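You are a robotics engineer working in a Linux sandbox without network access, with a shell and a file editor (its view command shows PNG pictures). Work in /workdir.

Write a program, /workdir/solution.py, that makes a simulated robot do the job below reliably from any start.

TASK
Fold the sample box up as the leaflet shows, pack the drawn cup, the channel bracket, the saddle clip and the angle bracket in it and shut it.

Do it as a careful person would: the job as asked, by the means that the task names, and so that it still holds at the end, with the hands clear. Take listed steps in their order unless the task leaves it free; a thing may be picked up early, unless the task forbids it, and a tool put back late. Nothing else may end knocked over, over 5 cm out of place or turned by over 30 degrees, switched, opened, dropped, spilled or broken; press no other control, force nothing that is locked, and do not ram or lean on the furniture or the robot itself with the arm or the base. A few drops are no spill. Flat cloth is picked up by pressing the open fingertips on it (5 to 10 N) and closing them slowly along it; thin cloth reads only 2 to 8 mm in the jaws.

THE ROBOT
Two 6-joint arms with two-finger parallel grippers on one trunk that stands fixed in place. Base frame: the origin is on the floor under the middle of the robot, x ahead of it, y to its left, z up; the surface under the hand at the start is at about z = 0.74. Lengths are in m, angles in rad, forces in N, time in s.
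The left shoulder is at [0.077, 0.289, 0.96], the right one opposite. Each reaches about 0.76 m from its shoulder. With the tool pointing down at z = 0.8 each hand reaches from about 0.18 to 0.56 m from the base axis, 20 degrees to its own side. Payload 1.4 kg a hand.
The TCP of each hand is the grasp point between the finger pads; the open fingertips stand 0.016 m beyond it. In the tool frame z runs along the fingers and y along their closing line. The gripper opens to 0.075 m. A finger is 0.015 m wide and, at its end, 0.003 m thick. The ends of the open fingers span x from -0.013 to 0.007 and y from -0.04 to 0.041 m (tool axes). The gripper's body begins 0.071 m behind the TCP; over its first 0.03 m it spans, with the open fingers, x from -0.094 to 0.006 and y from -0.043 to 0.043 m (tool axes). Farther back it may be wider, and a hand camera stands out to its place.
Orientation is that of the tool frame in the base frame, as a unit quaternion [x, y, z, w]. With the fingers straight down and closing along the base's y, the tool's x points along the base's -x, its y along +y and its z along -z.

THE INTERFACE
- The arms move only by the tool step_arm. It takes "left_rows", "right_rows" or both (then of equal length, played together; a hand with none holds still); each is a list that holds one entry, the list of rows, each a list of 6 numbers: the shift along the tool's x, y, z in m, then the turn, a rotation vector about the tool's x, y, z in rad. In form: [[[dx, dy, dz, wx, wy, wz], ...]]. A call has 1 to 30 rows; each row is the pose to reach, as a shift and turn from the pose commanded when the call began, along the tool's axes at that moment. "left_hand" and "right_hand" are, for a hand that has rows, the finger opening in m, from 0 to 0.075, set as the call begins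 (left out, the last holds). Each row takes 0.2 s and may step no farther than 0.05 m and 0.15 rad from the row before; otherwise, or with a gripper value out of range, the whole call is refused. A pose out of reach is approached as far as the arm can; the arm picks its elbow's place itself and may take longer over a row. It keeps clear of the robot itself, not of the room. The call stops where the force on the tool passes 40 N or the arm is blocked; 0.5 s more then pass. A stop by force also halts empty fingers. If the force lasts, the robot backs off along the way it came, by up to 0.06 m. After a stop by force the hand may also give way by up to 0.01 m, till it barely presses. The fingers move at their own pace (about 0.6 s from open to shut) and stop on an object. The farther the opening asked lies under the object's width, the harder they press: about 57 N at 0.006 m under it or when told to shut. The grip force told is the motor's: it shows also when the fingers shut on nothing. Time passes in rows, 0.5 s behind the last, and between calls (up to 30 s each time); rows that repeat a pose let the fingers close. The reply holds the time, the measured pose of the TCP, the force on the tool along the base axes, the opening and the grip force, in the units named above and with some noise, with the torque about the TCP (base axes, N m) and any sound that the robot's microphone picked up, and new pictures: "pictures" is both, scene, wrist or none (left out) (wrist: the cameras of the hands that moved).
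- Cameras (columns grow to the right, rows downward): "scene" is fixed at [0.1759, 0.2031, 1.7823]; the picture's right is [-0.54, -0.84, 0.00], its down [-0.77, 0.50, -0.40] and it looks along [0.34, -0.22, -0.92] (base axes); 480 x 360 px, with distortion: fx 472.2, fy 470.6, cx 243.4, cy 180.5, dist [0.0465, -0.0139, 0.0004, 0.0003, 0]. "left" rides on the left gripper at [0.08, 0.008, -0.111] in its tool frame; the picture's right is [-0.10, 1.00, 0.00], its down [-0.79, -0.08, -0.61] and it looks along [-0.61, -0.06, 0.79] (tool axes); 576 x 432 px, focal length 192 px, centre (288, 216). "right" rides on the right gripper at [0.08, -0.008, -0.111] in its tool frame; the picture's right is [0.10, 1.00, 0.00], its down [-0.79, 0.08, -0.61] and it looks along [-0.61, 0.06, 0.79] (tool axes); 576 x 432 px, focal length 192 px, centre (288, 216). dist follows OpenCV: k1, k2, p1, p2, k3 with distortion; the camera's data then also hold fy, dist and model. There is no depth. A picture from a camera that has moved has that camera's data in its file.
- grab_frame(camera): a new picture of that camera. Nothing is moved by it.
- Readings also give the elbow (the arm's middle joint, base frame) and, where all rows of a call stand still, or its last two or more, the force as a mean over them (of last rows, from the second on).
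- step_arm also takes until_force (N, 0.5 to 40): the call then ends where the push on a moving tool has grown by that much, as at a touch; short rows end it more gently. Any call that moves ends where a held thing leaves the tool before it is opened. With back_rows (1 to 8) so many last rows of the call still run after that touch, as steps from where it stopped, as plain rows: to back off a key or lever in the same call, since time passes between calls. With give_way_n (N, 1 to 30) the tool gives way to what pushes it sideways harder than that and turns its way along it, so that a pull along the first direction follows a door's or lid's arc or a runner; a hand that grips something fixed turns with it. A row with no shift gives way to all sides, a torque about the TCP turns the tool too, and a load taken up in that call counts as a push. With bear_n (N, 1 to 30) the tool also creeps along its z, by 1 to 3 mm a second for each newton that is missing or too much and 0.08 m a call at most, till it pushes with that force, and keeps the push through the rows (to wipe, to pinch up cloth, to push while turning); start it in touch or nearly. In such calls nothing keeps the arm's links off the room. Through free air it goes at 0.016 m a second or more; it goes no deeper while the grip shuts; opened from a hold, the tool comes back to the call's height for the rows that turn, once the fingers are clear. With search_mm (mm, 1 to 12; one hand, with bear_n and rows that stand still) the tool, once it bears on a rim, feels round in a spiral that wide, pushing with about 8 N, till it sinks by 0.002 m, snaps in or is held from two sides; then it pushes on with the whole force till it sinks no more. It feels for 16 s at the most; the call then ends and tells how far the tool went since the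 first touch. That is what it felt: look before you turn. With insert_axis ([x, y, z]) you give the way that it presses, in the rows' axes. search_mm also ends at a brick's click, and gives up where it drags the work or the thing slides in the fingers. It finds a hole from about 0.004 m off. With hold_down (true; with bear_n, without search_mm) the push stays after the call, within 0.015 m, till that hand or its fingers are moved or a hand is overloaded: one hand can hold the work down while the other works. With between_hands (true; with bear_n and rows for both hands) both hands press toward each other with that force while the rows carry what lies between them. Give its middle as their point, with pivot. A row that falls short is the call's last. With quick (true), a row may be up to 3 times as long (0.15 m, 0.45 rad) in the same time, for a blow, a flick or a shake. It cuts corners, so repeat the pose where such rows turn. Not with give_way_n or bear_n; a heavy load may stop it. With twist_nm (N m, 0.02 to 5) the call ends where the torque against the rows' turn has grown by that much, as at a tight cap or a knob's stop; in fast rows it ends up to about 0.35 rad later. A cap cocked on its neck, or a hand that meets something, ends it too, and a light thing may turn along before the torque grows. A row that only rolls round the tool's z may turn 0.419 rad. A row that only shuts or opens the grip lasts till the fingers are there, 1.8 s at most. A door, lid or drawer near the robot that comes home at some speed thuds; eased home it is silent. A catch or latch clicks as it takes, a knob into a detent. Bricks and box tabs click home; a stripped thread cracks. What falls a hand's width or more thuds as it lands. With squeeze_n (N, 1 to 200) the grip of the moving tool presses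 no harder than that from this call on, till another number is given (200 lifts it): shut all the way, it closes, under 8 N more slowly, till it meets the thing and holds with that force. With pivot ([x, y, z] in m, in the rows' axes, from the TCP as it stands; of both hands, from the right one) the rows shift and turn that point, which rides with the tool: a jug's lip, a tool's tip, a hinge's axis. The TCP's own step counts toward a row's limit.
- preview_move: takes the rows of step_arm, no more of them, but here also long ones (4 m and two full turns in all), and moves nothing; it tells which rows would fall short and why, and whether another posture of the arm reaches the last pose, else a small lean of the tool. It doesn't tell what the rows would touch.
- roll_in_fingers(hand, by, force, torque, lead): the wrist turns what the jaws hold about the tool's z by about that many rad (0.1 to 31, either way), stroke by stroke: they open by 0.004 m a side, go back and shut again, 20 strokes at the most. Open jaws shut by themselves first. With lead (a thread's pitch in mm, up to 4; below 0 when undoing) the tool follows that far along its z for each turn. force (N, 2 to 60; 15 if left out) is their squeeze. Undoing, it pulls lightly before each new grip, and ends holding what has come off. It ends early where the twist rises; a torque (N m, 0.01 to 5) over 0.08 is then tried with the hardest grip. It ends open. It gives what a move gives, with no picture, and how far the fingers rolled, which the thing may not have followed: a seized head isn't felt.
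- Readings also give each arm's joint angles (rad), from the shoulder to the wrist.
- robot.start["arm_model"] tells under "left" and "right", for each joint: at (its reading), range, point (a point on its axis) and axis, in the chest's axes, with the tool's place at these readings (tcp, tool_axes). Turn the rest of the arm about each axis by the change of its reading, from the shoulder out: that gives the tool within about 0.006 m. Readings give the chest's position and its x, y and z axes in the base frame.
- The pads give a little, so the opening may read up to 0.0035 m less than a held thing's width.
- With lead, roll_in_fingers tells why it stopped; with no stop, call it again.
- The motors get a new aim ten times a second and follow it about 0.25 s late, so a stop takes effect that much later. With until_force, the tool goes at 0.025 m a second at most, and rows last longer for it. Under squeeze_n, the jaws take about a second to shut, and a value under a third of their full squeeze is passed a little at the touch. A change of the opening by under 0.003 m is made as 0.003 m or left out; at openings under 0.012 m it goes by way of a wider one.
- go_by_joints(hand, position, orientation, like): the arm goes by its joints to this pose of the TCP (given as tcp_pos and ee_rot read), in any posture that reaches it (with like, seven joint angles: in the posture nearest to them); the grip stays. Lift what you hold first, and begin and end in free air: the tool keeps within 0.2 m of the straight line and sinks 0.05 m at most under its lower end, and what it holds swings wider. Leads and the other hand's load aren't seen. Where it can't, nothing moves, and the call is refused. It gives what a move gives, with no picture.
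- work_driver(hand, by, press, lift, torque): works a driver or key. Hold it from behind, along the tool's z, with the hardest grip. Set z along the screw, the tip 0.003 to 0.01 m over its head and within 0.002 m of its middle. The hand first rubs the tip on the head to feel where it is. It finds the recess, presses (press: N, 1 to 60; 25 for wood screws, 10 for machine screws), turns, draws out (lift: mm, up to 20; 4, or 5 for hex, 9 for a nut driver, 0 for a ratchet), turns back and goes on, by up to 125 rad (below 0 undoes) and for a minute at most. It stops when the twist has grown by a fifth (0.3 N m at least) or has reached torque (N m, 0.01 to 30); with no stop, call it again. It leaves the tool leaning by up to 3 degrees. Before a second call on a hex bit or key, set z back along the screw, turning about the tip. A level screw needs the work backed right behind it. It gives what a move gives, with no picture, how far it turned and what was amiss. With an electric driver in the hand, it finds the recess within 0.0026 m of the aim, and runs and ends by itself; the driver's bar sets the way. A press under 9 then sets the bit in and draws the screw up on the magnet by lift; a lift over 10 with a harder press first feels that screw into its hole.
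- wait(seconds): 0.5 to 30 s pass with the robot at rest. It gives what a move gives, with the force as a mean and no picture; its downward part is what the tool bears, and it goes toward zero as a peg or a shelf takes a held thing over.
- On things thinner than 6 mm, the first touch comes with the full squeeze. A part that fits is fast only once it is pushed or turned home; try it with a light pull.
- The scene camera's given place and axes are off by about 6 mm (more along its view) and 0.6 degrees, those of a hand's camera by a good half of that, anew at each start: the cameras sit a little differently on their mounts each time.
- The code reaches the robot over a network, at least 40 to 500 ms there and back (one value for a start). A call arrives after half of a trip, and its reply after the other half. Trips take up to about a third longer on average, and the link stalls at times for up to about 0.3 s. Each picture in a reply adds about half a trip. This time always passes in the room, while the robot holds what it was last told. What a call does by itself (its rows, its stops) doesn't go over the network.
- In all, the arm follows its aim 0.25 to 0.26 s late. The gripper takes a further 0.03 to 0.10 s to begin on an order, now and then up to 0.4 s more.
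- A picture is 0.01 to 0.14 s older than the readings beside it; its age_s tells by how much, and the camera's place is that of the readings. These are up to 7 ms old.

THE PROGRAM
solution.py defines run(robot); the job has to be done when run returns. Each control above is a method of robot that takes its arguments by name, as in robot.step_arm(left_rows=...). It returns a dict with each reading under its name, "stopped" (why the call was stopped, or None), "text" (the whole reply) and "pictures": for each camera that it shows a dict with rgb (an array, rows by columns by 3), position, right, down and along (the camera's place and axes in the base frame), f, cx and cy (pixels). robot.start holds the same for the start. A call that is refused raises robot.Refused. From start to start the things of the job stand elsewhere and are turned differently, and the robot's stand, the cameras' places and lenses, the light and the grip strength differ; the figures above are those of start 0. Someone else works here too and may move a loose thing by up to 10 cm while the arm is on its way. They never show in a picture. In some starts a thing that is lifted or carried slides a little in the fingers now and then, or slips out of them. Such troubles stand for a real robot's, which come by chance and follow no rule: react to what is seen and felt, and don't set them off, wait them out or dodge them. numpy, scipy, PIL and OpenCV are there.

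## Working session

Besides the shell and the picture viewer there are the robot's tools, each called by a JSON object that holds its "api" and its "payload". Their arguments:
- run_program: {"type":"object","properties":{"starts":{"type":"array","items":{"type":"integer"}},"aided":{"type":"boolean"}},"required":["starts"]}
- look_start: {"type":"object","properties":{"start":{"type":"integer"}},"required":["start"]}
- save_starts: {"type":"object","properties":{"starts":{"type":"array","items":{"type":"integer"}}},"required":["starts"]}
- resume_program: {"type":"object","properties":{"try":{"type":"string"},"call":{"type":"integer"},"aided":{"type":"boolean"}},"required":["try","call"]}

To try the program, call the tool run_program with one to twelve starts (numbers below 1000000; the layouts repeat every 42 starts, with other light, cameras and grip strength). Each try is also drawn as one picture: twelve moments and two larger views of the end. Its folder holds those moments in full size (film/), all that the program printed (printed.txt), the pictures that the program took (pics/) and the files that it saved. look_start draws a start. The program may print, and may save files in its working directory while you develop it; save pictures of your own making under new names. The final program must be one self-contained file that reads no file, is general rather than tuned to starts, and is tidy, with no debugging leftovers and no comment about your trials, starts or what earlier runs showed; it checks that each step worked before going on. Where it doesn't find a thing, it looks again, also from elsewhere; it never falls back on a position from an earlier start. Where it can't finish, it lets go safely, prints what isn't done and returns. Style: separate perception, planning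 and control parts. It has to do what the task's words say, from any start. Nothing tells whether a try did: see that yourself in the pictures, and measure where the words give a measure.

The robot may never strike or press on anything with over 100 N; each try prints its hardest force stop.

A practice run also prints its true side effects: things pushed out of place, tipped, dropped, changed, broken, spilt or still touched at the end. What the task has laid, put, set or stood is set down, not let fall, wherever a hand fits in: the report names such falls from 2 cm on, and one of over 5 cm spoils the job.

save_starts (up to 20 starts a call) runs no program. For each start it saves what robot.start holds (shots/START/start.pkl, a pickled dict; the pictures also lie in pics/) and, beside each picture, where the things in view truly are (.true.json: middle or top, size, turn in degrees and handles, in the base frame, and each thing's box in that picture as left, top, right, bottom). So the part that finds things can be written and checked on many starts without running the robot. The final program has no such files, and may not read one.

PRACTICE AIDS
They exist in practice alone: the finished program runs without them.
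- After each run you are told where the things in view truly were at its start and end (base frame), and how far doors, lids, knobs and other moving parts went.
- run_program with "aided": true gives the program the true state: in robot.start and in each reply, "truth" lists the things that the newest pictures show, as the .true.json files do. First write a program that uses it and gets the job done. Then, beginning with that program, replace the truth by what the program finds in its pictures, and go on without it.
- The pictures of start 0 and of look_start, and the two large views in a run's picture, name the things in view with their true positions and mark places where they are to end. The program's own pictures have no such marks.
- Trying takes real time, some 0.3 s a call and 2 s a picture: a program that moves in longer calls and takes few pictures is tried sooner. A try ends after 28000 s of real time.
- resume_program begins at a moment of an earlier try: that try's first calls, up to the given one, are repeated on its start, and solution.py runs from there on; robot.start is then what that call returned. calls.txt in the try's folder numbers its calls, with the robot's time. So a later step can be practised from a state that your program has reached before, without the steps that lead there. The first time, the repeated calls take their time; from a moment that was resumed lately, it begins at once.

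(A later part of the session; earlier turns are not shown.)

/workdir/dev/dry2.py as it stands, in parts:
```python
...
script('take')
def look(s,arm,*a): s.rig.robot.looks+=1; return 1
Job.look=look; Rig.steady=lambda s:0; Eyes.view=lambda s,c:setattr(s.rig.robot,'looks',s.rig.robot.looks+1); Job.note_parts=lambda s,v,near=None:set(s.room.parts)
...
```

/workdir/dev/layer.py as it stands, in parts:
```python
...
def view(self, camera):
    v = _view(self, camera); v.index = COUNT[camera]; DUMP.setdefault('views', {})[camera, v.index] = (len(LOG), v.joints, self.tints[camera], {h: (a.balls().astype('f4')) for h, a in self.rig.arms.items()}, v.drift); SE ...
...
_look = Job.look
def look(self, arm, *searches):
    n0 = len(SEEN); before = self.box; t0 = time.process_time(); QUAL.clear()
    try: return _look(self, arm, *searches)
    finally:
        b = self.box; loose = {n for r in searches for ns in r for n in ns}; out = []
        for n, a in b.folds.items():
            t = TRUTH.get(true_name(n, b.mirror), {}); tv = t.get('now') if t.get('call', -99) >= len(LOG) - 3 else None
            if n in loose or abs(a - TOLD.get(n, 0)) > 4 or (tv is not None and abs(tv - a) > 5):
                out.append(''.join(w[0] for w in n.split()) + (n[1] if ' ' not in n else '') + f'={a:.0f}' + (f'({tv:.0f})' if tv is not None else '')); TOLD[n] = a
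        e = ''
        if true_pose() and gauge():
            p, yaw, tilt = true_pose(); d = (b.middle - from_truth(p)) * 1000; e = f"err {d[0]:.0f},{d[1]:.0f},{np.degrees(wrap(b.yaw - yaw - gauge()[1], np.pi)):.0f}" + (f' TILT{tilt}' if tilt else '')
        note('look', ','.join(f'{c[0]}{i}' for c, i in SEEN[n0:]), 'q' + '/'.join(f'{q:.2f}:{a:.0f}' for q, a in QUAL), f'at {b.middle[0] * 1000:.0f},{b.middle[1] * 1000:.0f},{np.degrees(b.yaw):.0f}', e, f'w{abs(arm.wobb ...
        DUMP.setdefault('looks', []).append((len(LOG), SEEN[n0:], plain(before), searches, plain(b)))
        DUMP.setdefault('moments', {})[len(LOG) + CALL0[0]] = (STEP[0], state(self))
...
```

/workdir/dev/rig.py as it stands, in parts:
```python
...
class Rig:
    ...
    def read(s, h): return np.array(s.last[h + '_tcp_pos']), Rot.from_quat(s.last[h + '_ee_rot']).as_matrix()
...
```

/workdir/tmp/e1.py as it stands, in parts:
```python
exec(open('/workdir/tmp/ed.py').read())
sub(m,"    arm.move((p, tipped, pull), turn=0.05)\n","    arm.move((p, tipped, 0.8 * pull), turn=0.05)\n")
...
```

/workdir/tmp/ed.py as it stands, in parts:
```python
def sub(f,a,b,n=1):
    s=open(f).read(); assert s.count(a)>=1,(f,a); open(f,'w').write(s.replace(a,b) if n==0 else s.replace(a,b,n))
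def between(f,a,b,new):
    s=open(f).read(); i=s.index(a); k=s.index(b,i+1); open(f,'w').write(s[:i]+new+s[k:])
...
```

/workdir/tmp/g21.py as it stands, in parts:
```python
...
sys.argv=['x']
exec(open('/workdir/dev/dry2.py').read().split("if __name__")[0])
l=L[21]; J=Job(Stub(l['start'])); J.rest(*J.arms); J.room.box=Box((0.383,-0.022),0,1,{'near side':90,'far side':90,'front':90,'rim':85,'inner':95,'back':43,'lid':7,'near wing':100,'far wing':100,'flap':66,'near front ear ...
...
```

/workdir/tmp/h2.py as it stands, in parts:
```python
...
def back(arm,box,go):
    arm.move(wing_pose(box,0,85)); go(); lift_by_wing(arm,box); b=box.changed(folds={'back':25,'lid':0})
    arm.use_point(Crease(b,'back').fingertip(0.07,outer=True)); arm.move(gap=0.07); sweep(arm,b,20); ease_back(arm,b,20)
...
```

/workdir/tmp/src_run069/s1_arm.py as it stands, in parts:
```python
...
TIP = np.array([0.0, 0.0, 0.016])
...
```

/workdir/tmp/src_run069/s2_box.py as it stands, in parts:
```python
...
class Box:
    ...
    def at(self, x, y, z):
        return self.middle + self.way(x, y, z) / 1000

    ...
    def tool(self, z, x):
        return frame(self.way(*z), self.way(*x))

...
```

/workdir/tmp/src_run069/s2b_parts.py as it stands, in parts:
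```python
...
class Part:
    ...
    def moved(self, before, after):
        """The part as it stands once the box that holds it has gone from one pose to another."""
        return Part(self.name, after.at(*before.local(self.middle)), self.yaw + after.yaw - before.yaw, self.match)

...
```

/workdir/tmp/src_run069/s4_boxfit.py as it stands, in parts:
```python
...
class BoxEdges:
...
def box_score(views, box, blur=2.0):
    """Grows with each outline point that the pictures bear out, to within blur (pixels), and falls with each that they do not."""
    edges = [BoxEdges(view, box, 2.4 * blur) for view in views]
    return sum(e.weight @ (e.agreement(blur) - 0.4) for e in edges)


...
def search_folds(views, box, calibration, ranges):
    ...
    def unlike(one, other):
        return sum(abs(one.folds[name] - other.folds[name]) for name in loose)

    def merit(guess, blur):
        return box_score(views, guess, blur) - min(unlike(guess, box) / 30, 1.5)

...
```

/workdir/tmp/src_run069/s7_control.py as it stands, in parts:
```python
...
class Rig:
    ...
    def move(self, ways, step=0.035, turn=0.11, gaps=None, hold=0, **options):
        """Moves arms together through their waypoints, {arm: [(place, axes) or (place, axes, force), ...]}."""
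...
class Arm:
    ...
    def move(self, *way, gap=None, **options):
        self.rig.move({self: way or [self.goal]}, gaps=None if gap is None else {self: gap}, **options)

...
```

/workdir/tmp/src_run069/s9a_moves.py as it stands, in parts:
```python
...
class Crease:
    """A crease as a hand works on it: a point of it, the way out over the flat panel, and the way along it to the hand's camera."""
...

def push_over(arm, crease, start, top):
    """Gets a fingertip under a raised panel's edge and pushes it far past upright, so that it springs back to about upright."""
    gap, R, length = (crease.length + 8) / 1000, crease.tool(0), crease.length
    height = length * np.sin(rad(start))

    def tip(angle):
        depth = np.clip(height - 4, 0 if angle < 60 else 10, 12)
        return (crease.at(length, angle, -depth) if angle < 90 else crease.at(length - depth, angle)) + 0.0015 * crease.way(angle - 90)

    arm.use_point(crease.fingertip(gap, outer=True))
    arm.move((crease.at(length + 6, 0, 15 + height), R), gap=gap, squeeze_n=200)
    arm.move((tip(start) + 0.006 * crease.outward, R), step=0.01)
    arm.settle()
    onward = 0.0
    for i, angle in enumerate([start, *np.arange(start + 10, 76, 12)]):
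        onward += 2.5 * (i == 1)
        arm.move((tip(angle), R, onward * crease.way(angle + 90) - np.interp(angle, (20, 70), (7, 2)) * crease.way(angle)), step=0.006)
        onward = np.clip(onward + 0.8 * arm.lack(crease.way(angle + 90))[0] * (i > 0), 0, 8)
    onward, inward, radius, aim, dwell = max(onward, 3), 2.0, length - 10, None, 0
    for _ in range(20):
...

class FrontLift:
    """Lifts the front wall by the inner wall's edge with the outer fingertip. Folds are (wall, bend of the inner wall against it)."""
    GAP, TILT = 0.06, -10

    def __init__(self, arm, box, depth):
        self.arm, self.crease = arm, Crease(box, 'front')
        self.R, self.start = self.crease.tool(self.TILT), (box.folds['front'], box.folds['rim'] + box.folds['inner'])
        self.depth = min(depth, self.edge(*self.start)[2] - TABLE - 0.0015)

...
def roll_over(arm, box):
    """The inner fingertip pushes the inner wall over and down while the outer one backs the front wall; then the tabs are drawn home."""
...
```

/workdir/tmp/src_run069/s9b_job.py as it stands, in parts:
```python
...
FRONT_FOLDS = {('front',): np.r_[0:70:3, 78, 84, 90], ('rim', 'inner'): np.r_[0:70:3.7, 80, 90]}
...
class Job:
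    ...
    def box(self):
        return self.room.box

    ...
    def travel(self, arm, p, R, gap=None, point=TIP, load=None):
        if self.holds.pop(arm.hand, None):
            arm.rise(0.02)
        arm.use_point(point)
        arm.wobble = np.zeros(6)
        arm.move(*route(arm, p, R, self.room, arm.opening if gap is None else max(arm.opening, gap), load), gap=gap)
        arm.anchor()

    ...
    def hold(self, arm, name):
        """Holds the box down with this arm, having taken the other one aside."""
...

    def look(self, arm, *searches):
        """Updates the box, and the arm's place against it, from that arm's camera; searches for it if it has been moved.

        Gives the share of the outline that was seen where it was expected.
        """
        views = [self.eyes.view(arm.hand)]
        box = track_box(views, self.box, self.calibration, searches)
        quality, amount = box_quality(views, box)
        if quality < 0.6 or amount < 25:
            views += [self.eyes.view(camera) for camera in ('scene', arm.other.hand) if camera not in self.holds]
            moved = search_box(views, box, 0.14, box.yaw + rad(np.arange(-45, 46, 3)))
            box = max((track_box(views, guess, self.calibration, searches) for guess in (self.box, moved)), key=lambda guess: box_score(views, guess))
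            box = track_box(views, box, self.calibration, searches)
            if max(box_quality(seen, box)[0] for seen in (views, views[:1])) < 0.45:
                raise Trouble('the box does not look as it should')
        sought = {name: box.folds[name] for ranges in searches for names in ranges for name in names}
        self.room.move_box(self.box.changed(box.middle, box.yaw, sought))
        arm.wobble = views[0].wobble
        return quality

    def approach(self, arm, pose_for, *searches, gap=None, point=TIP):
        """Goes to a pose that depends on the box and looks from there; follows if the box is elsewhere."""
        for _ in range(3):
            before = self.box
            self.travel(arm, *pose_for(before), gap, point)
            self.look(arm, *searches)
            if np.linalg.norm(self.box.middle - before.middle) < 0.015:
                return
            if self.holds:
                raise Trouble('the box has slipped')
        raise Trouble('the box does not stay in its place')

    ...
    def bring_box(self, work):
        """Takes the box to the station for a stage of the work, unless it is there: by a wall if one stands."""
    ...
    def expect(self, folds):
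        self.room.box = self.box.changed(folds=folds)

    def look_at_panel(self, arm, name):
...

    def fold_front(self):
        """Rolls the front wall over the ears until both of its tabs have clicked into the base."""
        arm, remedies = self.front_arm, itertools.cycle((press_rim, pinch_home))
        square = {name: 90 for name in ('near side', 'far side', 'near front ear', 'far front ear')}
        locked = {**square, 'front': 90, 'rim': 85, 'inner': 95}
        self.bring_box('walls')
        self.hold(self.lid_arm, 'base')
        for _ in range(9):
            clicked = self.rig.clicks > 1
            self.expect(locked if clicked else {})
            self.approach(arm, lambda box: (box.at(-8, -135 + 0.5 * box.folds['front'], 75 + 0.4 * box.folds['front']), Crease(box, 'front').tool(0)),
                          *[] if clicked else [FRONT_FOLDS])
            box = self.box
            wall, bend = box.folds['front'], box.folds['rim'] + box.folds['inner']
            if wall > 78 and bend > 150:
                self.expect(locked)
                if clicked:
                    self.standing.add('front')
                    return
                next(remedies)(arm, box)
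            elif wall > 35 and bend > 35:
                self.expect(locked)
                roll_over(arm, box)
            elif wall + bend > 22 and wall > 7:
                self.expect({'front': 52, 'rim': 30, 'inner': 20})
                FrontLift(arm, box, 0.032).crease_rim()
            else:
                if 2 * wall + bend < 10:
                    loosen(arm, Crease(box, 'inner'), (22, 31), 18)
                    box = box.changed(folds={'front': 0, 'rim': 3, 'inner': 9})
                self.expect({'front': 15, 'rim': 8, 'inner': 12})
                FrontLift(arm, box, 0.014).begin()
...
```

View /workdir/tmp/a.png

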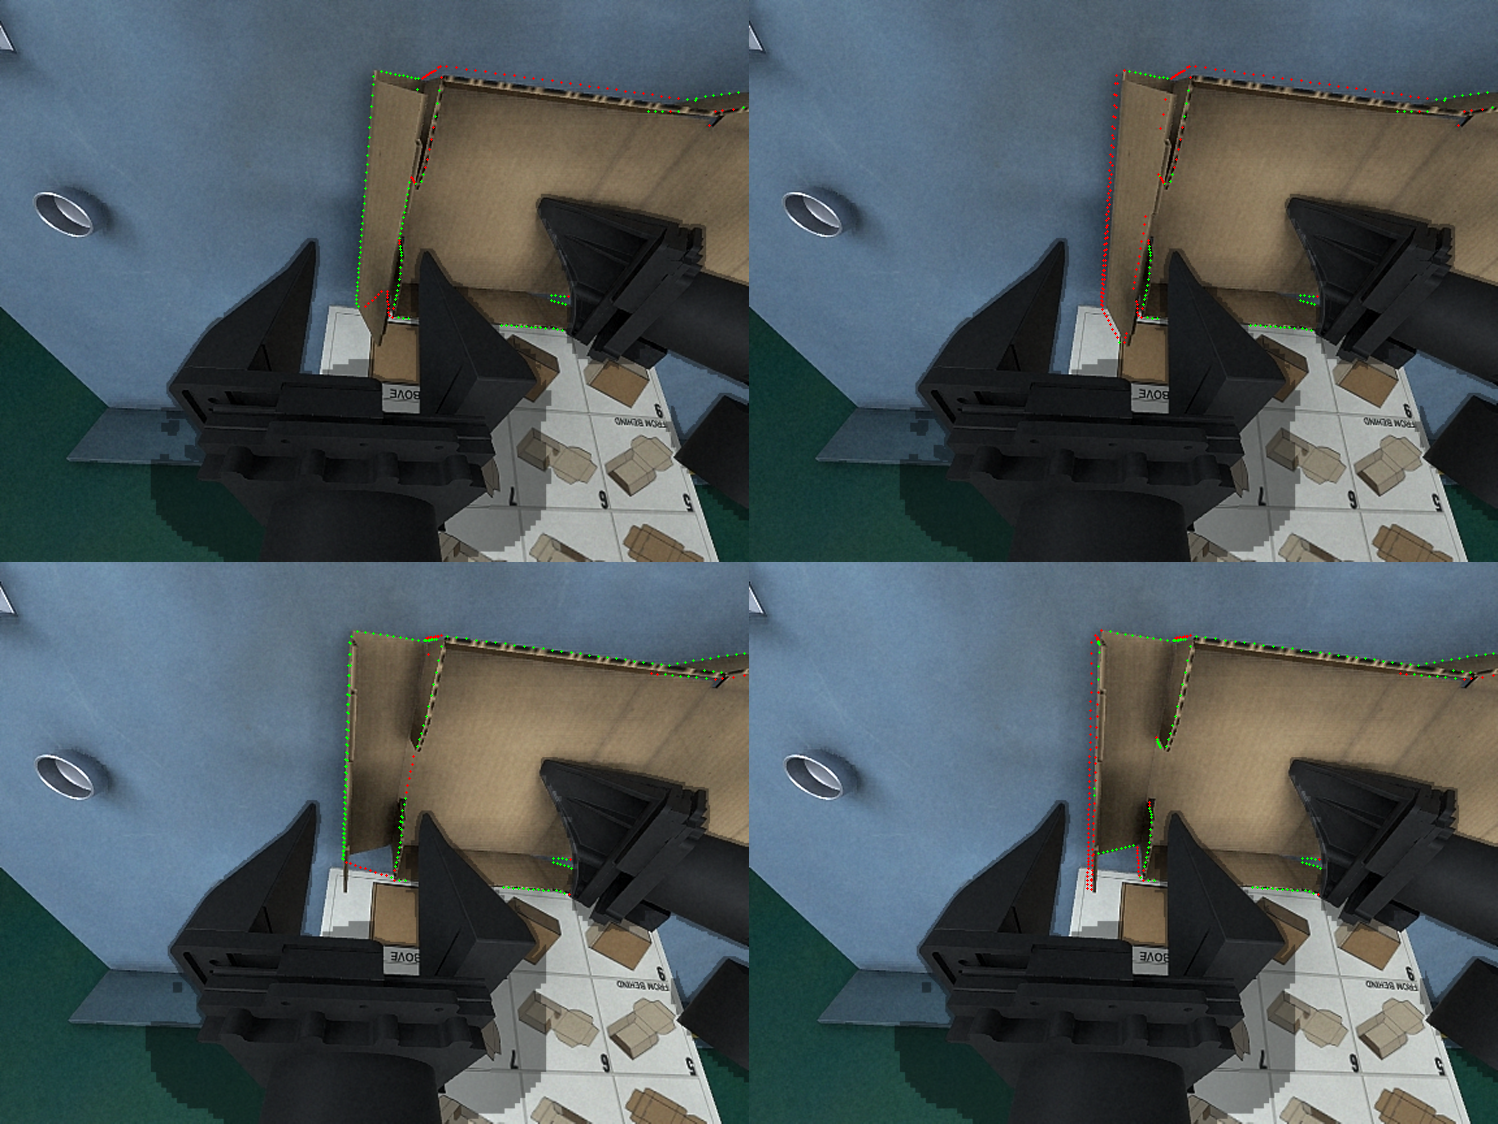

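```bash
cd /workdir; sed -n '/^class Box/,$p' src/s2_box.py; cat src/s6_eyes.py
```

```text
class Box:
    """The box as it stands: the middle of its base, its yaw, the side of its lid (1 left, -1 right) and its folds."""

    def __init__(self, middle, yaw, mirror, folds=None):
        self.middle, self.yaw, self.mirror = np.array([middle[0], middle[1], TABLE]), yaw, mirror
        self.folds = dict(folds or {panel.name: 0.0 for panel in PANELS})

    def changed(self, middle=None, yaw=None, folds=None):
        return Box(self.middle if middle is None else middle, self.yaw if yaw is None else yaw, self.mirror, {**self.folds, **(folds or {})})

    def towards(self, goal, share):
        return self.changed(self.middle + (goal.middle - self.middle) * share, self.yaw + (goal.yaw - self.yaw) * share)

    @property
    def axes(self):
        return rz(self.yaw) * (1, self.mirror, 1)

    def at(self, x, y, z):
        return self.middle + self.way(x, y, z) / 1000

    def way(self, x, y, z):
        return self.axes @ (x, y, z)

    def tool(self, z, x):
        return frame(self.way(*z), self.way(*x))

    def local(self, place):
        return (place - self.middle) @ self.axes * 1000

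    @cached_property
    def frames(self):
        """For each panel the matrix and shift that take it from the flat blank to its place in the room."""
        turns, shifts = [self.axes], [self.at(0, 0, 1.5)]
        for panel in PANELS[1:]:
            parent = NUMBER[panel.parent]
            turns.append(turns[parent] @ rotation(panel.axis * rad(self.folds[panel.name])))
            shifts.append(shifts[parent] + (turns[parent] - turns[-1]) @ panel.pivot)
        return np.array(turns), np.array(shifts)

    def faces(self):
        turns, shifts = self.frames
        return np.einsum('nij,nj->ni', turns[FACE_PANEL], FACE_PLACE) + shifts[FACE_PANEL]

    def gap_to(self, balls):
        """The room between spheres and the panels round the base."""
        gaps = [(panel.outside((balls[:, :3] - shift) @ turn) - balls[:, 3]).min() for panel, turn, shift in zip(PANELS, *self.frames)]
        return min(gaps[1:])

    @property
    def is_shut(self):
        return min(self.folds['back'], self.folds['lid']) > 85

    def holds(self, part):
        x, y, _ = self.local(part.middle)
        return abs(x) < 80 and abs(y) < 75 and self.folds['front'] > 70

    def first_hit(self, eye, rays):
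        """For each ray the distance, in ray lengths, and the number of the first panel that it meets (-1 for none)."""
        depth, which = np.full(len(rays), np.inf), np.full(len(rays), -1)
        for i, (panel, turn, shift) in enumerate(zip(PANELS, *self.frames)):
            normals = panel.normals @ turn.T
            slope = normals @ rays.T + 1e-12
            crossing = (panel.limits - normals @ (eye - shift))[:, None] / slope
            enter, leave = np.where(slope < 0, crossing, -np.inf).max(0), np.where(slope > 0, crossing, np.inf).min(0)
            hit = (0 < enter) & (enter < leave) & (enter < depth)
            depth[hit], which[hit] = enter[hit], i
        return depth, which


# ======================================================================================== perception: taking pictures

class Eyes:
    """Takes pictures and gives them as views, placed by the calibration and with the robot masked out."""

    def __init__(self, rig):
        self.rig = rig
        self.samples = {camera: [shot['rgb']] for camera, shot in rig.reading['pictures'].items()}
        self.tints = {}

    def view(self, camera):
        self.rig.steady()
        shot = self.rig.call('grab_frame', camera=camera)['pictures'][camera]
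        if camera in self.samples:
            self.samples[camera].append(shot['rgb'])
            self.tints[camera] = table_tint(self.samples[camera])
            if len(self.samples[camera]) > 3:
                del self.samples[camera]
        arms = self.rig.arms
        view = View(camera, shot, self.tints[camera], *((arms[camera].joints, arms[camera].drift) if camera in arms else ()))
        self.rig.calibration.place(view)
        view.mask(np.vstack([arm.balls()[:-len(CAMERA_BALLS) if hand == camera else None] for hand, arm in arms.items()]))
        return view


def register(view, box, calibration):
    """Finds the wobble with which a view from a badly known camera shows the flat blank where it lies. Tells whether it fits."""
    seen = search_box([view], box, 0.08, box.yaw + rad(np.arange(-12, 13, 3)))
    turn = box.yaw - seen.yaw
    shift = box.middle + rz(turn) @ (view.eye - seen.middle) - view.eye
    by_wobble = calibration.place(view)[1] * np.array([1, 1, 1, 0.2, 0.2, 0.2])[:, None]
    view.wobble = np.linalg.solve(by_wobble.T @ by_wobble + 1e-4 * np.eye(6), by_wobble.T @ np.r_[shift, 0, 0, 0.2 * turn])
    fit_box([view], box, calibration, (20, 14, 9, 5, 3, 3), shift=1e-4, wobble=0.04)
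    quality, amount = box_quality([view], box)
    return quality > 0.7 and amount > 40
```

```bash
cd /workdir; python3 - <<'P'
exec(open('/workdir/tmp/ed.py').read())
sub(bx,'''    def holds(self, part):''','''    @property
    def may_rest(self):
        """Whether the card can stay like this: the rolled inner wall springs open unless the front wall stands."""
        return self.folds['front'] > 75 or self.folds['rim'] + self.folds['inner'] < 115

    def holds(self, part):''')
sub(bf,"return box_score(views, guess, blur) - min(unlike(guess, box) / 30, 1.5)","return box_score(views, guess, blur) - min(unlike(guess, box) / 30, 1.5) if guess.may_rest else -np.inf")
sub(j,'''    def look(self, arm, *searches):
        """Updates the box, and the arm's place against it, from that arm's camera; searches for it if it has been moved.

        Gives the share of the outline that was seen where it was expected.
        """
        views = [self.eyes.view(arm.hand)]
''','''    def look(self, arm, *searches, also=()):
        """Updates the box, and the arm's place against it, from that arm's camera and any further views; searches for it if it has been moved.

        Gives the share of the outline that was seen where it was expected.
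        """
        views = [self.eyes.view(arm.hand), *also]
''')
sub(j,"def approach(self, arm, pose_for, *searches, gap=None, point=TIP):","def approach(self, arm, pose_for, *searches, gap=None, point=TIP, also=()):")
sub(j,"            self.look(arm, *searches)\n            if np.linalg.norm(self.box.middle - before.middle) < 0.015:","            self.look(arm, *searches, also=also)\n            if np.linalg.norm(self.box.middle - before.middle) < 0.015:")
between(j,"    def fold_front(self):","            box = self.box\n",'''    def look_at_front(self, arm):
        """Finds how the front wall and the inner wall stand. From one place alone, different folds look alike."""
        self.travel(arm, *over_front(self.box, 60))
        self.approach(arm, over_front, FRONT_FOLDS, also=[self.eyes.view(arm.hand)])

    def fold_front(self):
        """Rolls the front wall over the ears until both of its tabs have clicked into the base."""
        arm, remedies = self.front_arm, itertools.cycle((press_rim, pinch_home))
        square = {name: 90 for name in ('near side', 'far side', 'near front ear', 'far front ear')}
        locked = {**square, 'front': 90, 'rim': 85, 'inner': 95}
        self.bring_box('walls')
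        self.hold(self.lid_arm, 'base')
        for _ in range(9):
            if self.rig.clicks > 1:
                self.expect(locked)
                self.approach(arm, over_front)
                self.standing.add('front')
                return
            self.look_at_front(arm)
''')
between(j,"            if wall > 78 and bend > 150:","            elif wall + bend > 22","""            if wall > 78 and bend > 150:
                self.expect(locked)
                next(remedies)(arm, box)
            elif wall > 35 and bend > 35:
                self.expect(locked)
                roll_over(arm, box)
            elif bend > 45:
                self.expect({'front': 52})
                push_over(arm, Crease(box, 'front'), max(wall, 12), 88, beyond=30)
""")
sub(m,"def push_over(arm, crease, start, top):\n    \"\"\"Gets a fingertip under a raised panel's edge and pushes it far past upright, so that it springs back to about upright.\"\"\"",
 "def push_over(arm, crease, start, top, beyond=6):\n    \"\"\"Comes down beyond a raised panel's edge, gets a fingertip under it and pushes it over to top, from where it springs back.\"\"\"")
sub(m,"    arm.move((crease.at(length + 6, 0, 15 + height), R), gap=gap, squeeze_n=200)\n","    arm.move((crease.at(length + beyond, 0, 15 + height), R), gap=gap, squeeze_n=200)\n")
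sub(m,'''class FrontLift:''','''def over_front(box, out=0):
    """A pose from which the hand's camera sees the front wall, so much farther out than where the hand works on it."""
    return box.at(-8, -135 - out + 0.5 * box.folds['front'], 75 + 0.4 * box.folds['front']), Crease(box, 'front').tool(0)


class FrontLift:''')
L='/workdir/dev/layer.py'
sub(L,"def look(self, arm, *searches):\n    n0 = len(SEEN);","def look(self, arm, *searches, also=()):\n    n0 = len(SEEN) - len(also);")
sub(L,"try: return _look(self, arm, *searches)","try: return _look(self, arm, *searches, also=also)")
sub('/workdir/dev/dry2.py',"def look(s,arm,*a):","def look(s,arm,*a,**k):")
P
sed -n '/def look_at_front/,/def fold_back_ears/p' src/s9b_job.py; git diff --no-index tmp/src_run069/s9b_job.py src/s9b_job.py | grep -c .; grep -n "clicks" src/*.py
```

```text
    def look_at_front(self, arm):
        """Finds how the front wall and the inner wall stand. From one place alone, different folds look alike."""
        self.travel(arm, *over_front(self.box, 60))
        self.approach(arm, over_front, FRONT_FOLDS, also=[self.eyes.view(arm.hand)])

    def fold_front(self):
        """Rolls the front wall over the ears until both of its tabs have clicked into the base."""
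        arm, remedies = self.front_arm, itertools.cycle((press_rim, pinch_home))
        square = {name: 90 for name in ('near side', 'far side', 'near front ear', 'far front ear')}
        locked = {**square, 'front': 90, 'rim': 85, 'inner': 95}
        self.bring_box('walls')
        self.hold(self.lid_arm, 'base')
        for _ in range(9):
            if self.rig.clicks > 1:
                self.expect(locked)
                self.approach(arm, over_front)
                self.standing.add('front')
                return
            self.look_at_front(arm)
            box = self.box
            wall, bend = box.folds['front'], box.folds['rim'] + box.folds['inner']
            if wall > 78 and bend > 150:
                self.expect(locked)
                next(remedies)(arm, box)
            elif wall > 35 and bend > 35:
                self.expect(locked)
                roll_over(arm, box)
            elif bend > 45:
                self.expect({'front': 52})
                push_over(arm, Crease(box, 'front'), max(wall, 12), 88, beyond=30)
            elif wall + bend > 22 and wall > 7:
                self.expect({'front': 52, 'rim': 30, 'inner': 20})
                FrontLift(arm, box, 0.032).crease_rim()
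            else:
                if 2 * wall + bend < 10:
                    loosen(arm, Crease(box, 'inner'), (22, 31), 18)
                    box = box.changed(folds={'front': 0, 'rim': 3, 'inner': 9})
                self.expect({'front': 15, 'rim': 8, 'inner': 12})
                FrontLift(arm, box, 0.014).begin()
        raise Trouble('the front wall does not lock')

    def fold_back_ears(self):
0
src/s7_control.py:19:        self.arms, self.clicks = {hand: Arm(self, hand) for hand in SIDE}, 0
src/s7_control.py:23:        self.clicks += str(reply.get('heard')).count('click')
src/s9a_moves.py:305:        if arm.rig.clicks > 1:
src/s9b_job.py:403:            if self.rig.clicks > 1:bash: git: command not found
```

```bash
cd /workdir; ls src; wc -l src/*; cat mk.sh; diff -r tmp/src_run069 src
```

```text
s0_head.py
s1_arm.py
s2_box.py
s2b_parts.py
s3_view.py
s4_boxfit.py
s5_partfind.py
s6_eyes.py
s7_control.py
s8_plan.py
s9a_moves.py
s9b_job.py
    67 src/s0_head.py
   118 src/s1_arm.py
   162 src/s2_box.py
    73 src/s2b_parts.py
   123 src/s3_view.py
   172 src/s4_boxfit.py
   149 src/s5_partfind.py
    37 src/s6_eyes.py
   203 src/s7_control.py
   256 src/s8_plan.py
   434 src/s9a_moves.py
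   533 src/s9b_job.py
  2327 total
# mk.sh [stop_step|-] [run step]  : builds the development solution.py, optionally resuming RUN at STEP
cd /workdir; cat src/s*.py dev/layer.py > solution.py
if [ -n "$1" ] && [ "$1" != "-" ]; then echo "STOP_AT = $1" >> solution.py; fi
if [ -n "$2" ]; then python3 - $2 $3 <<'P'
import sys,glob,pickle,zlib,base64
d=sorted(glob.glob(f'/workdir/runs/{sys.argv[1]}*'),key=len)[0]; D=pickle.load(open(d+'/log.pkl','rb'))[1]; k=int(sys.argv[2])
if k<20: n,st=D['states'][k]
else: n=k; k,st=D['moments'][n]
open('/workdir/solution.py','a').write('RESUME = %r\n'%base64.b64encode(zlib.compress(pickle.dumps((k,n,st),2))).decode()); print('resume',d.split('/')[-1],'call',n)
P
fi
python3 -c "exec(open('/workdir/solution.py').read())"
diff -r tmp/src_run069/s2_box.py src/s2_box.py
140a141,145
>     @property
>     def may_rest(self):
>         """Whether the card can stay like this: the rolled inner wall springs open unless the front wall stands."""
>         return self.folds['front'] > 75 or self.folds['rim'] + self.folds['inner'] < 115
> 
diff -r tmp/src_run069/s4_boxfit.py src/s4_boxfit.py
152c152
<         return box_score(views, guess, blur) - min(unlike(guess, box) / 30, 1.5)
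---
>         return box_score(views, guess, blur) - min(unlike(guess, box) / 30, 1.5) if guess.may_rest else -np.inf
diff -r tmp/src_run069/s9a_moves.py src/s9a_moves.py
113,114c113,114
< def push_over(arm, crease, start, top):
<     """Gets a fingertip under a raised panel's edge and pushes it far past upright, so that it springs back to about upright."""
---
> def push_over(arm, crease, start, top, beyond=6):
>     """Comes down beyond a raised panel's edge, gets a fingertip under it and pushes it over to top, from where it springs back."""
123c123
<     arm.move((crease.at(length + 6, 0, 15 + height), R), gap=gap, squeeze_n=200)
---
>     arm.move((crease.at(length + beyond, 0, 15 + height), R), gap=gap, squeeze_n=200)
173a174,178
> 
> 
> def over_front(box, out=0):
>     """A pose from which the hand's camera sees the front wall, so much farther out than where the hand works on it."""
>     return box.at(-8, -135 - out + 0.5 * box.folds['front'], 75 + 0.4 * box.folds['front']), Crease(box, 'front').tool(0)
diff -r tmp/src_run069/s9b_job.py src/s9b_job.py
103,104c103,104
<     def look(self, arm, *searches):
<         """Updates the box, and the arm's place against it, from that arm's camera; searches for it if it has been moved.
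---
>     def look(self, arm, *searches, also=()):
>         """Updates the box, and the arm's place against it, from that arm's camera and any further views; searches for it if it has been moved.
108c108
<         views = [self.eyes.view(arm.hand)]
---
>         views = [self.eyes.view(arm.hand), *also]
123c123
<     def approach(self, arm, pose_for, *searches, gap=None, point=TIP):
---
>     def approach(self, arm, pose_for, *searches, gap=None, point=TIP, also=()):
128c128
<             self.look(arm, *searches)
---
>             self.look(arm, *searches, also=also)
389a390,394
>     def look_at_front(self, arm):
>         """Finds how the front wall and the inner wall stand. From one place alone, different folds look alike."""
>         self.travel(arm, *over_front(self.box, 60))
>         self.approach(arm, over_front, FRONT_FOLDS, also=[self.eyes.view(arm.hand)])
> 
398,401c403,408
<             clicked = self.rig.clicks > 1
<             self.expect(locked if clicked else {})
<             self.approach(arm, lambda box: (box.at(-8, -135 + 0.5 * box.folds['front'], 75 + 0.4 * box.folds['front']), Crease(box, 'front').tool(0)),
<                           *[] if clicked else [FRONT_FOLDS])
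---
>             if self.rig.clicks > 1:
>                 self.expect(locked)
>                 self.approach(arm, over_front)
>                 self.standing.add('front')
>                 return
>             self.look_at_front(arm)
406,408d412
<                 if clicked:
<                     self.standing.add('front')
<                     return
412a417,419
>             elif bend > 45:
>                 self.expect({'front': 52})
>                 push_over(arm, Crease(box, 'front'), max(wall, 12), 88, beyond=30)
```

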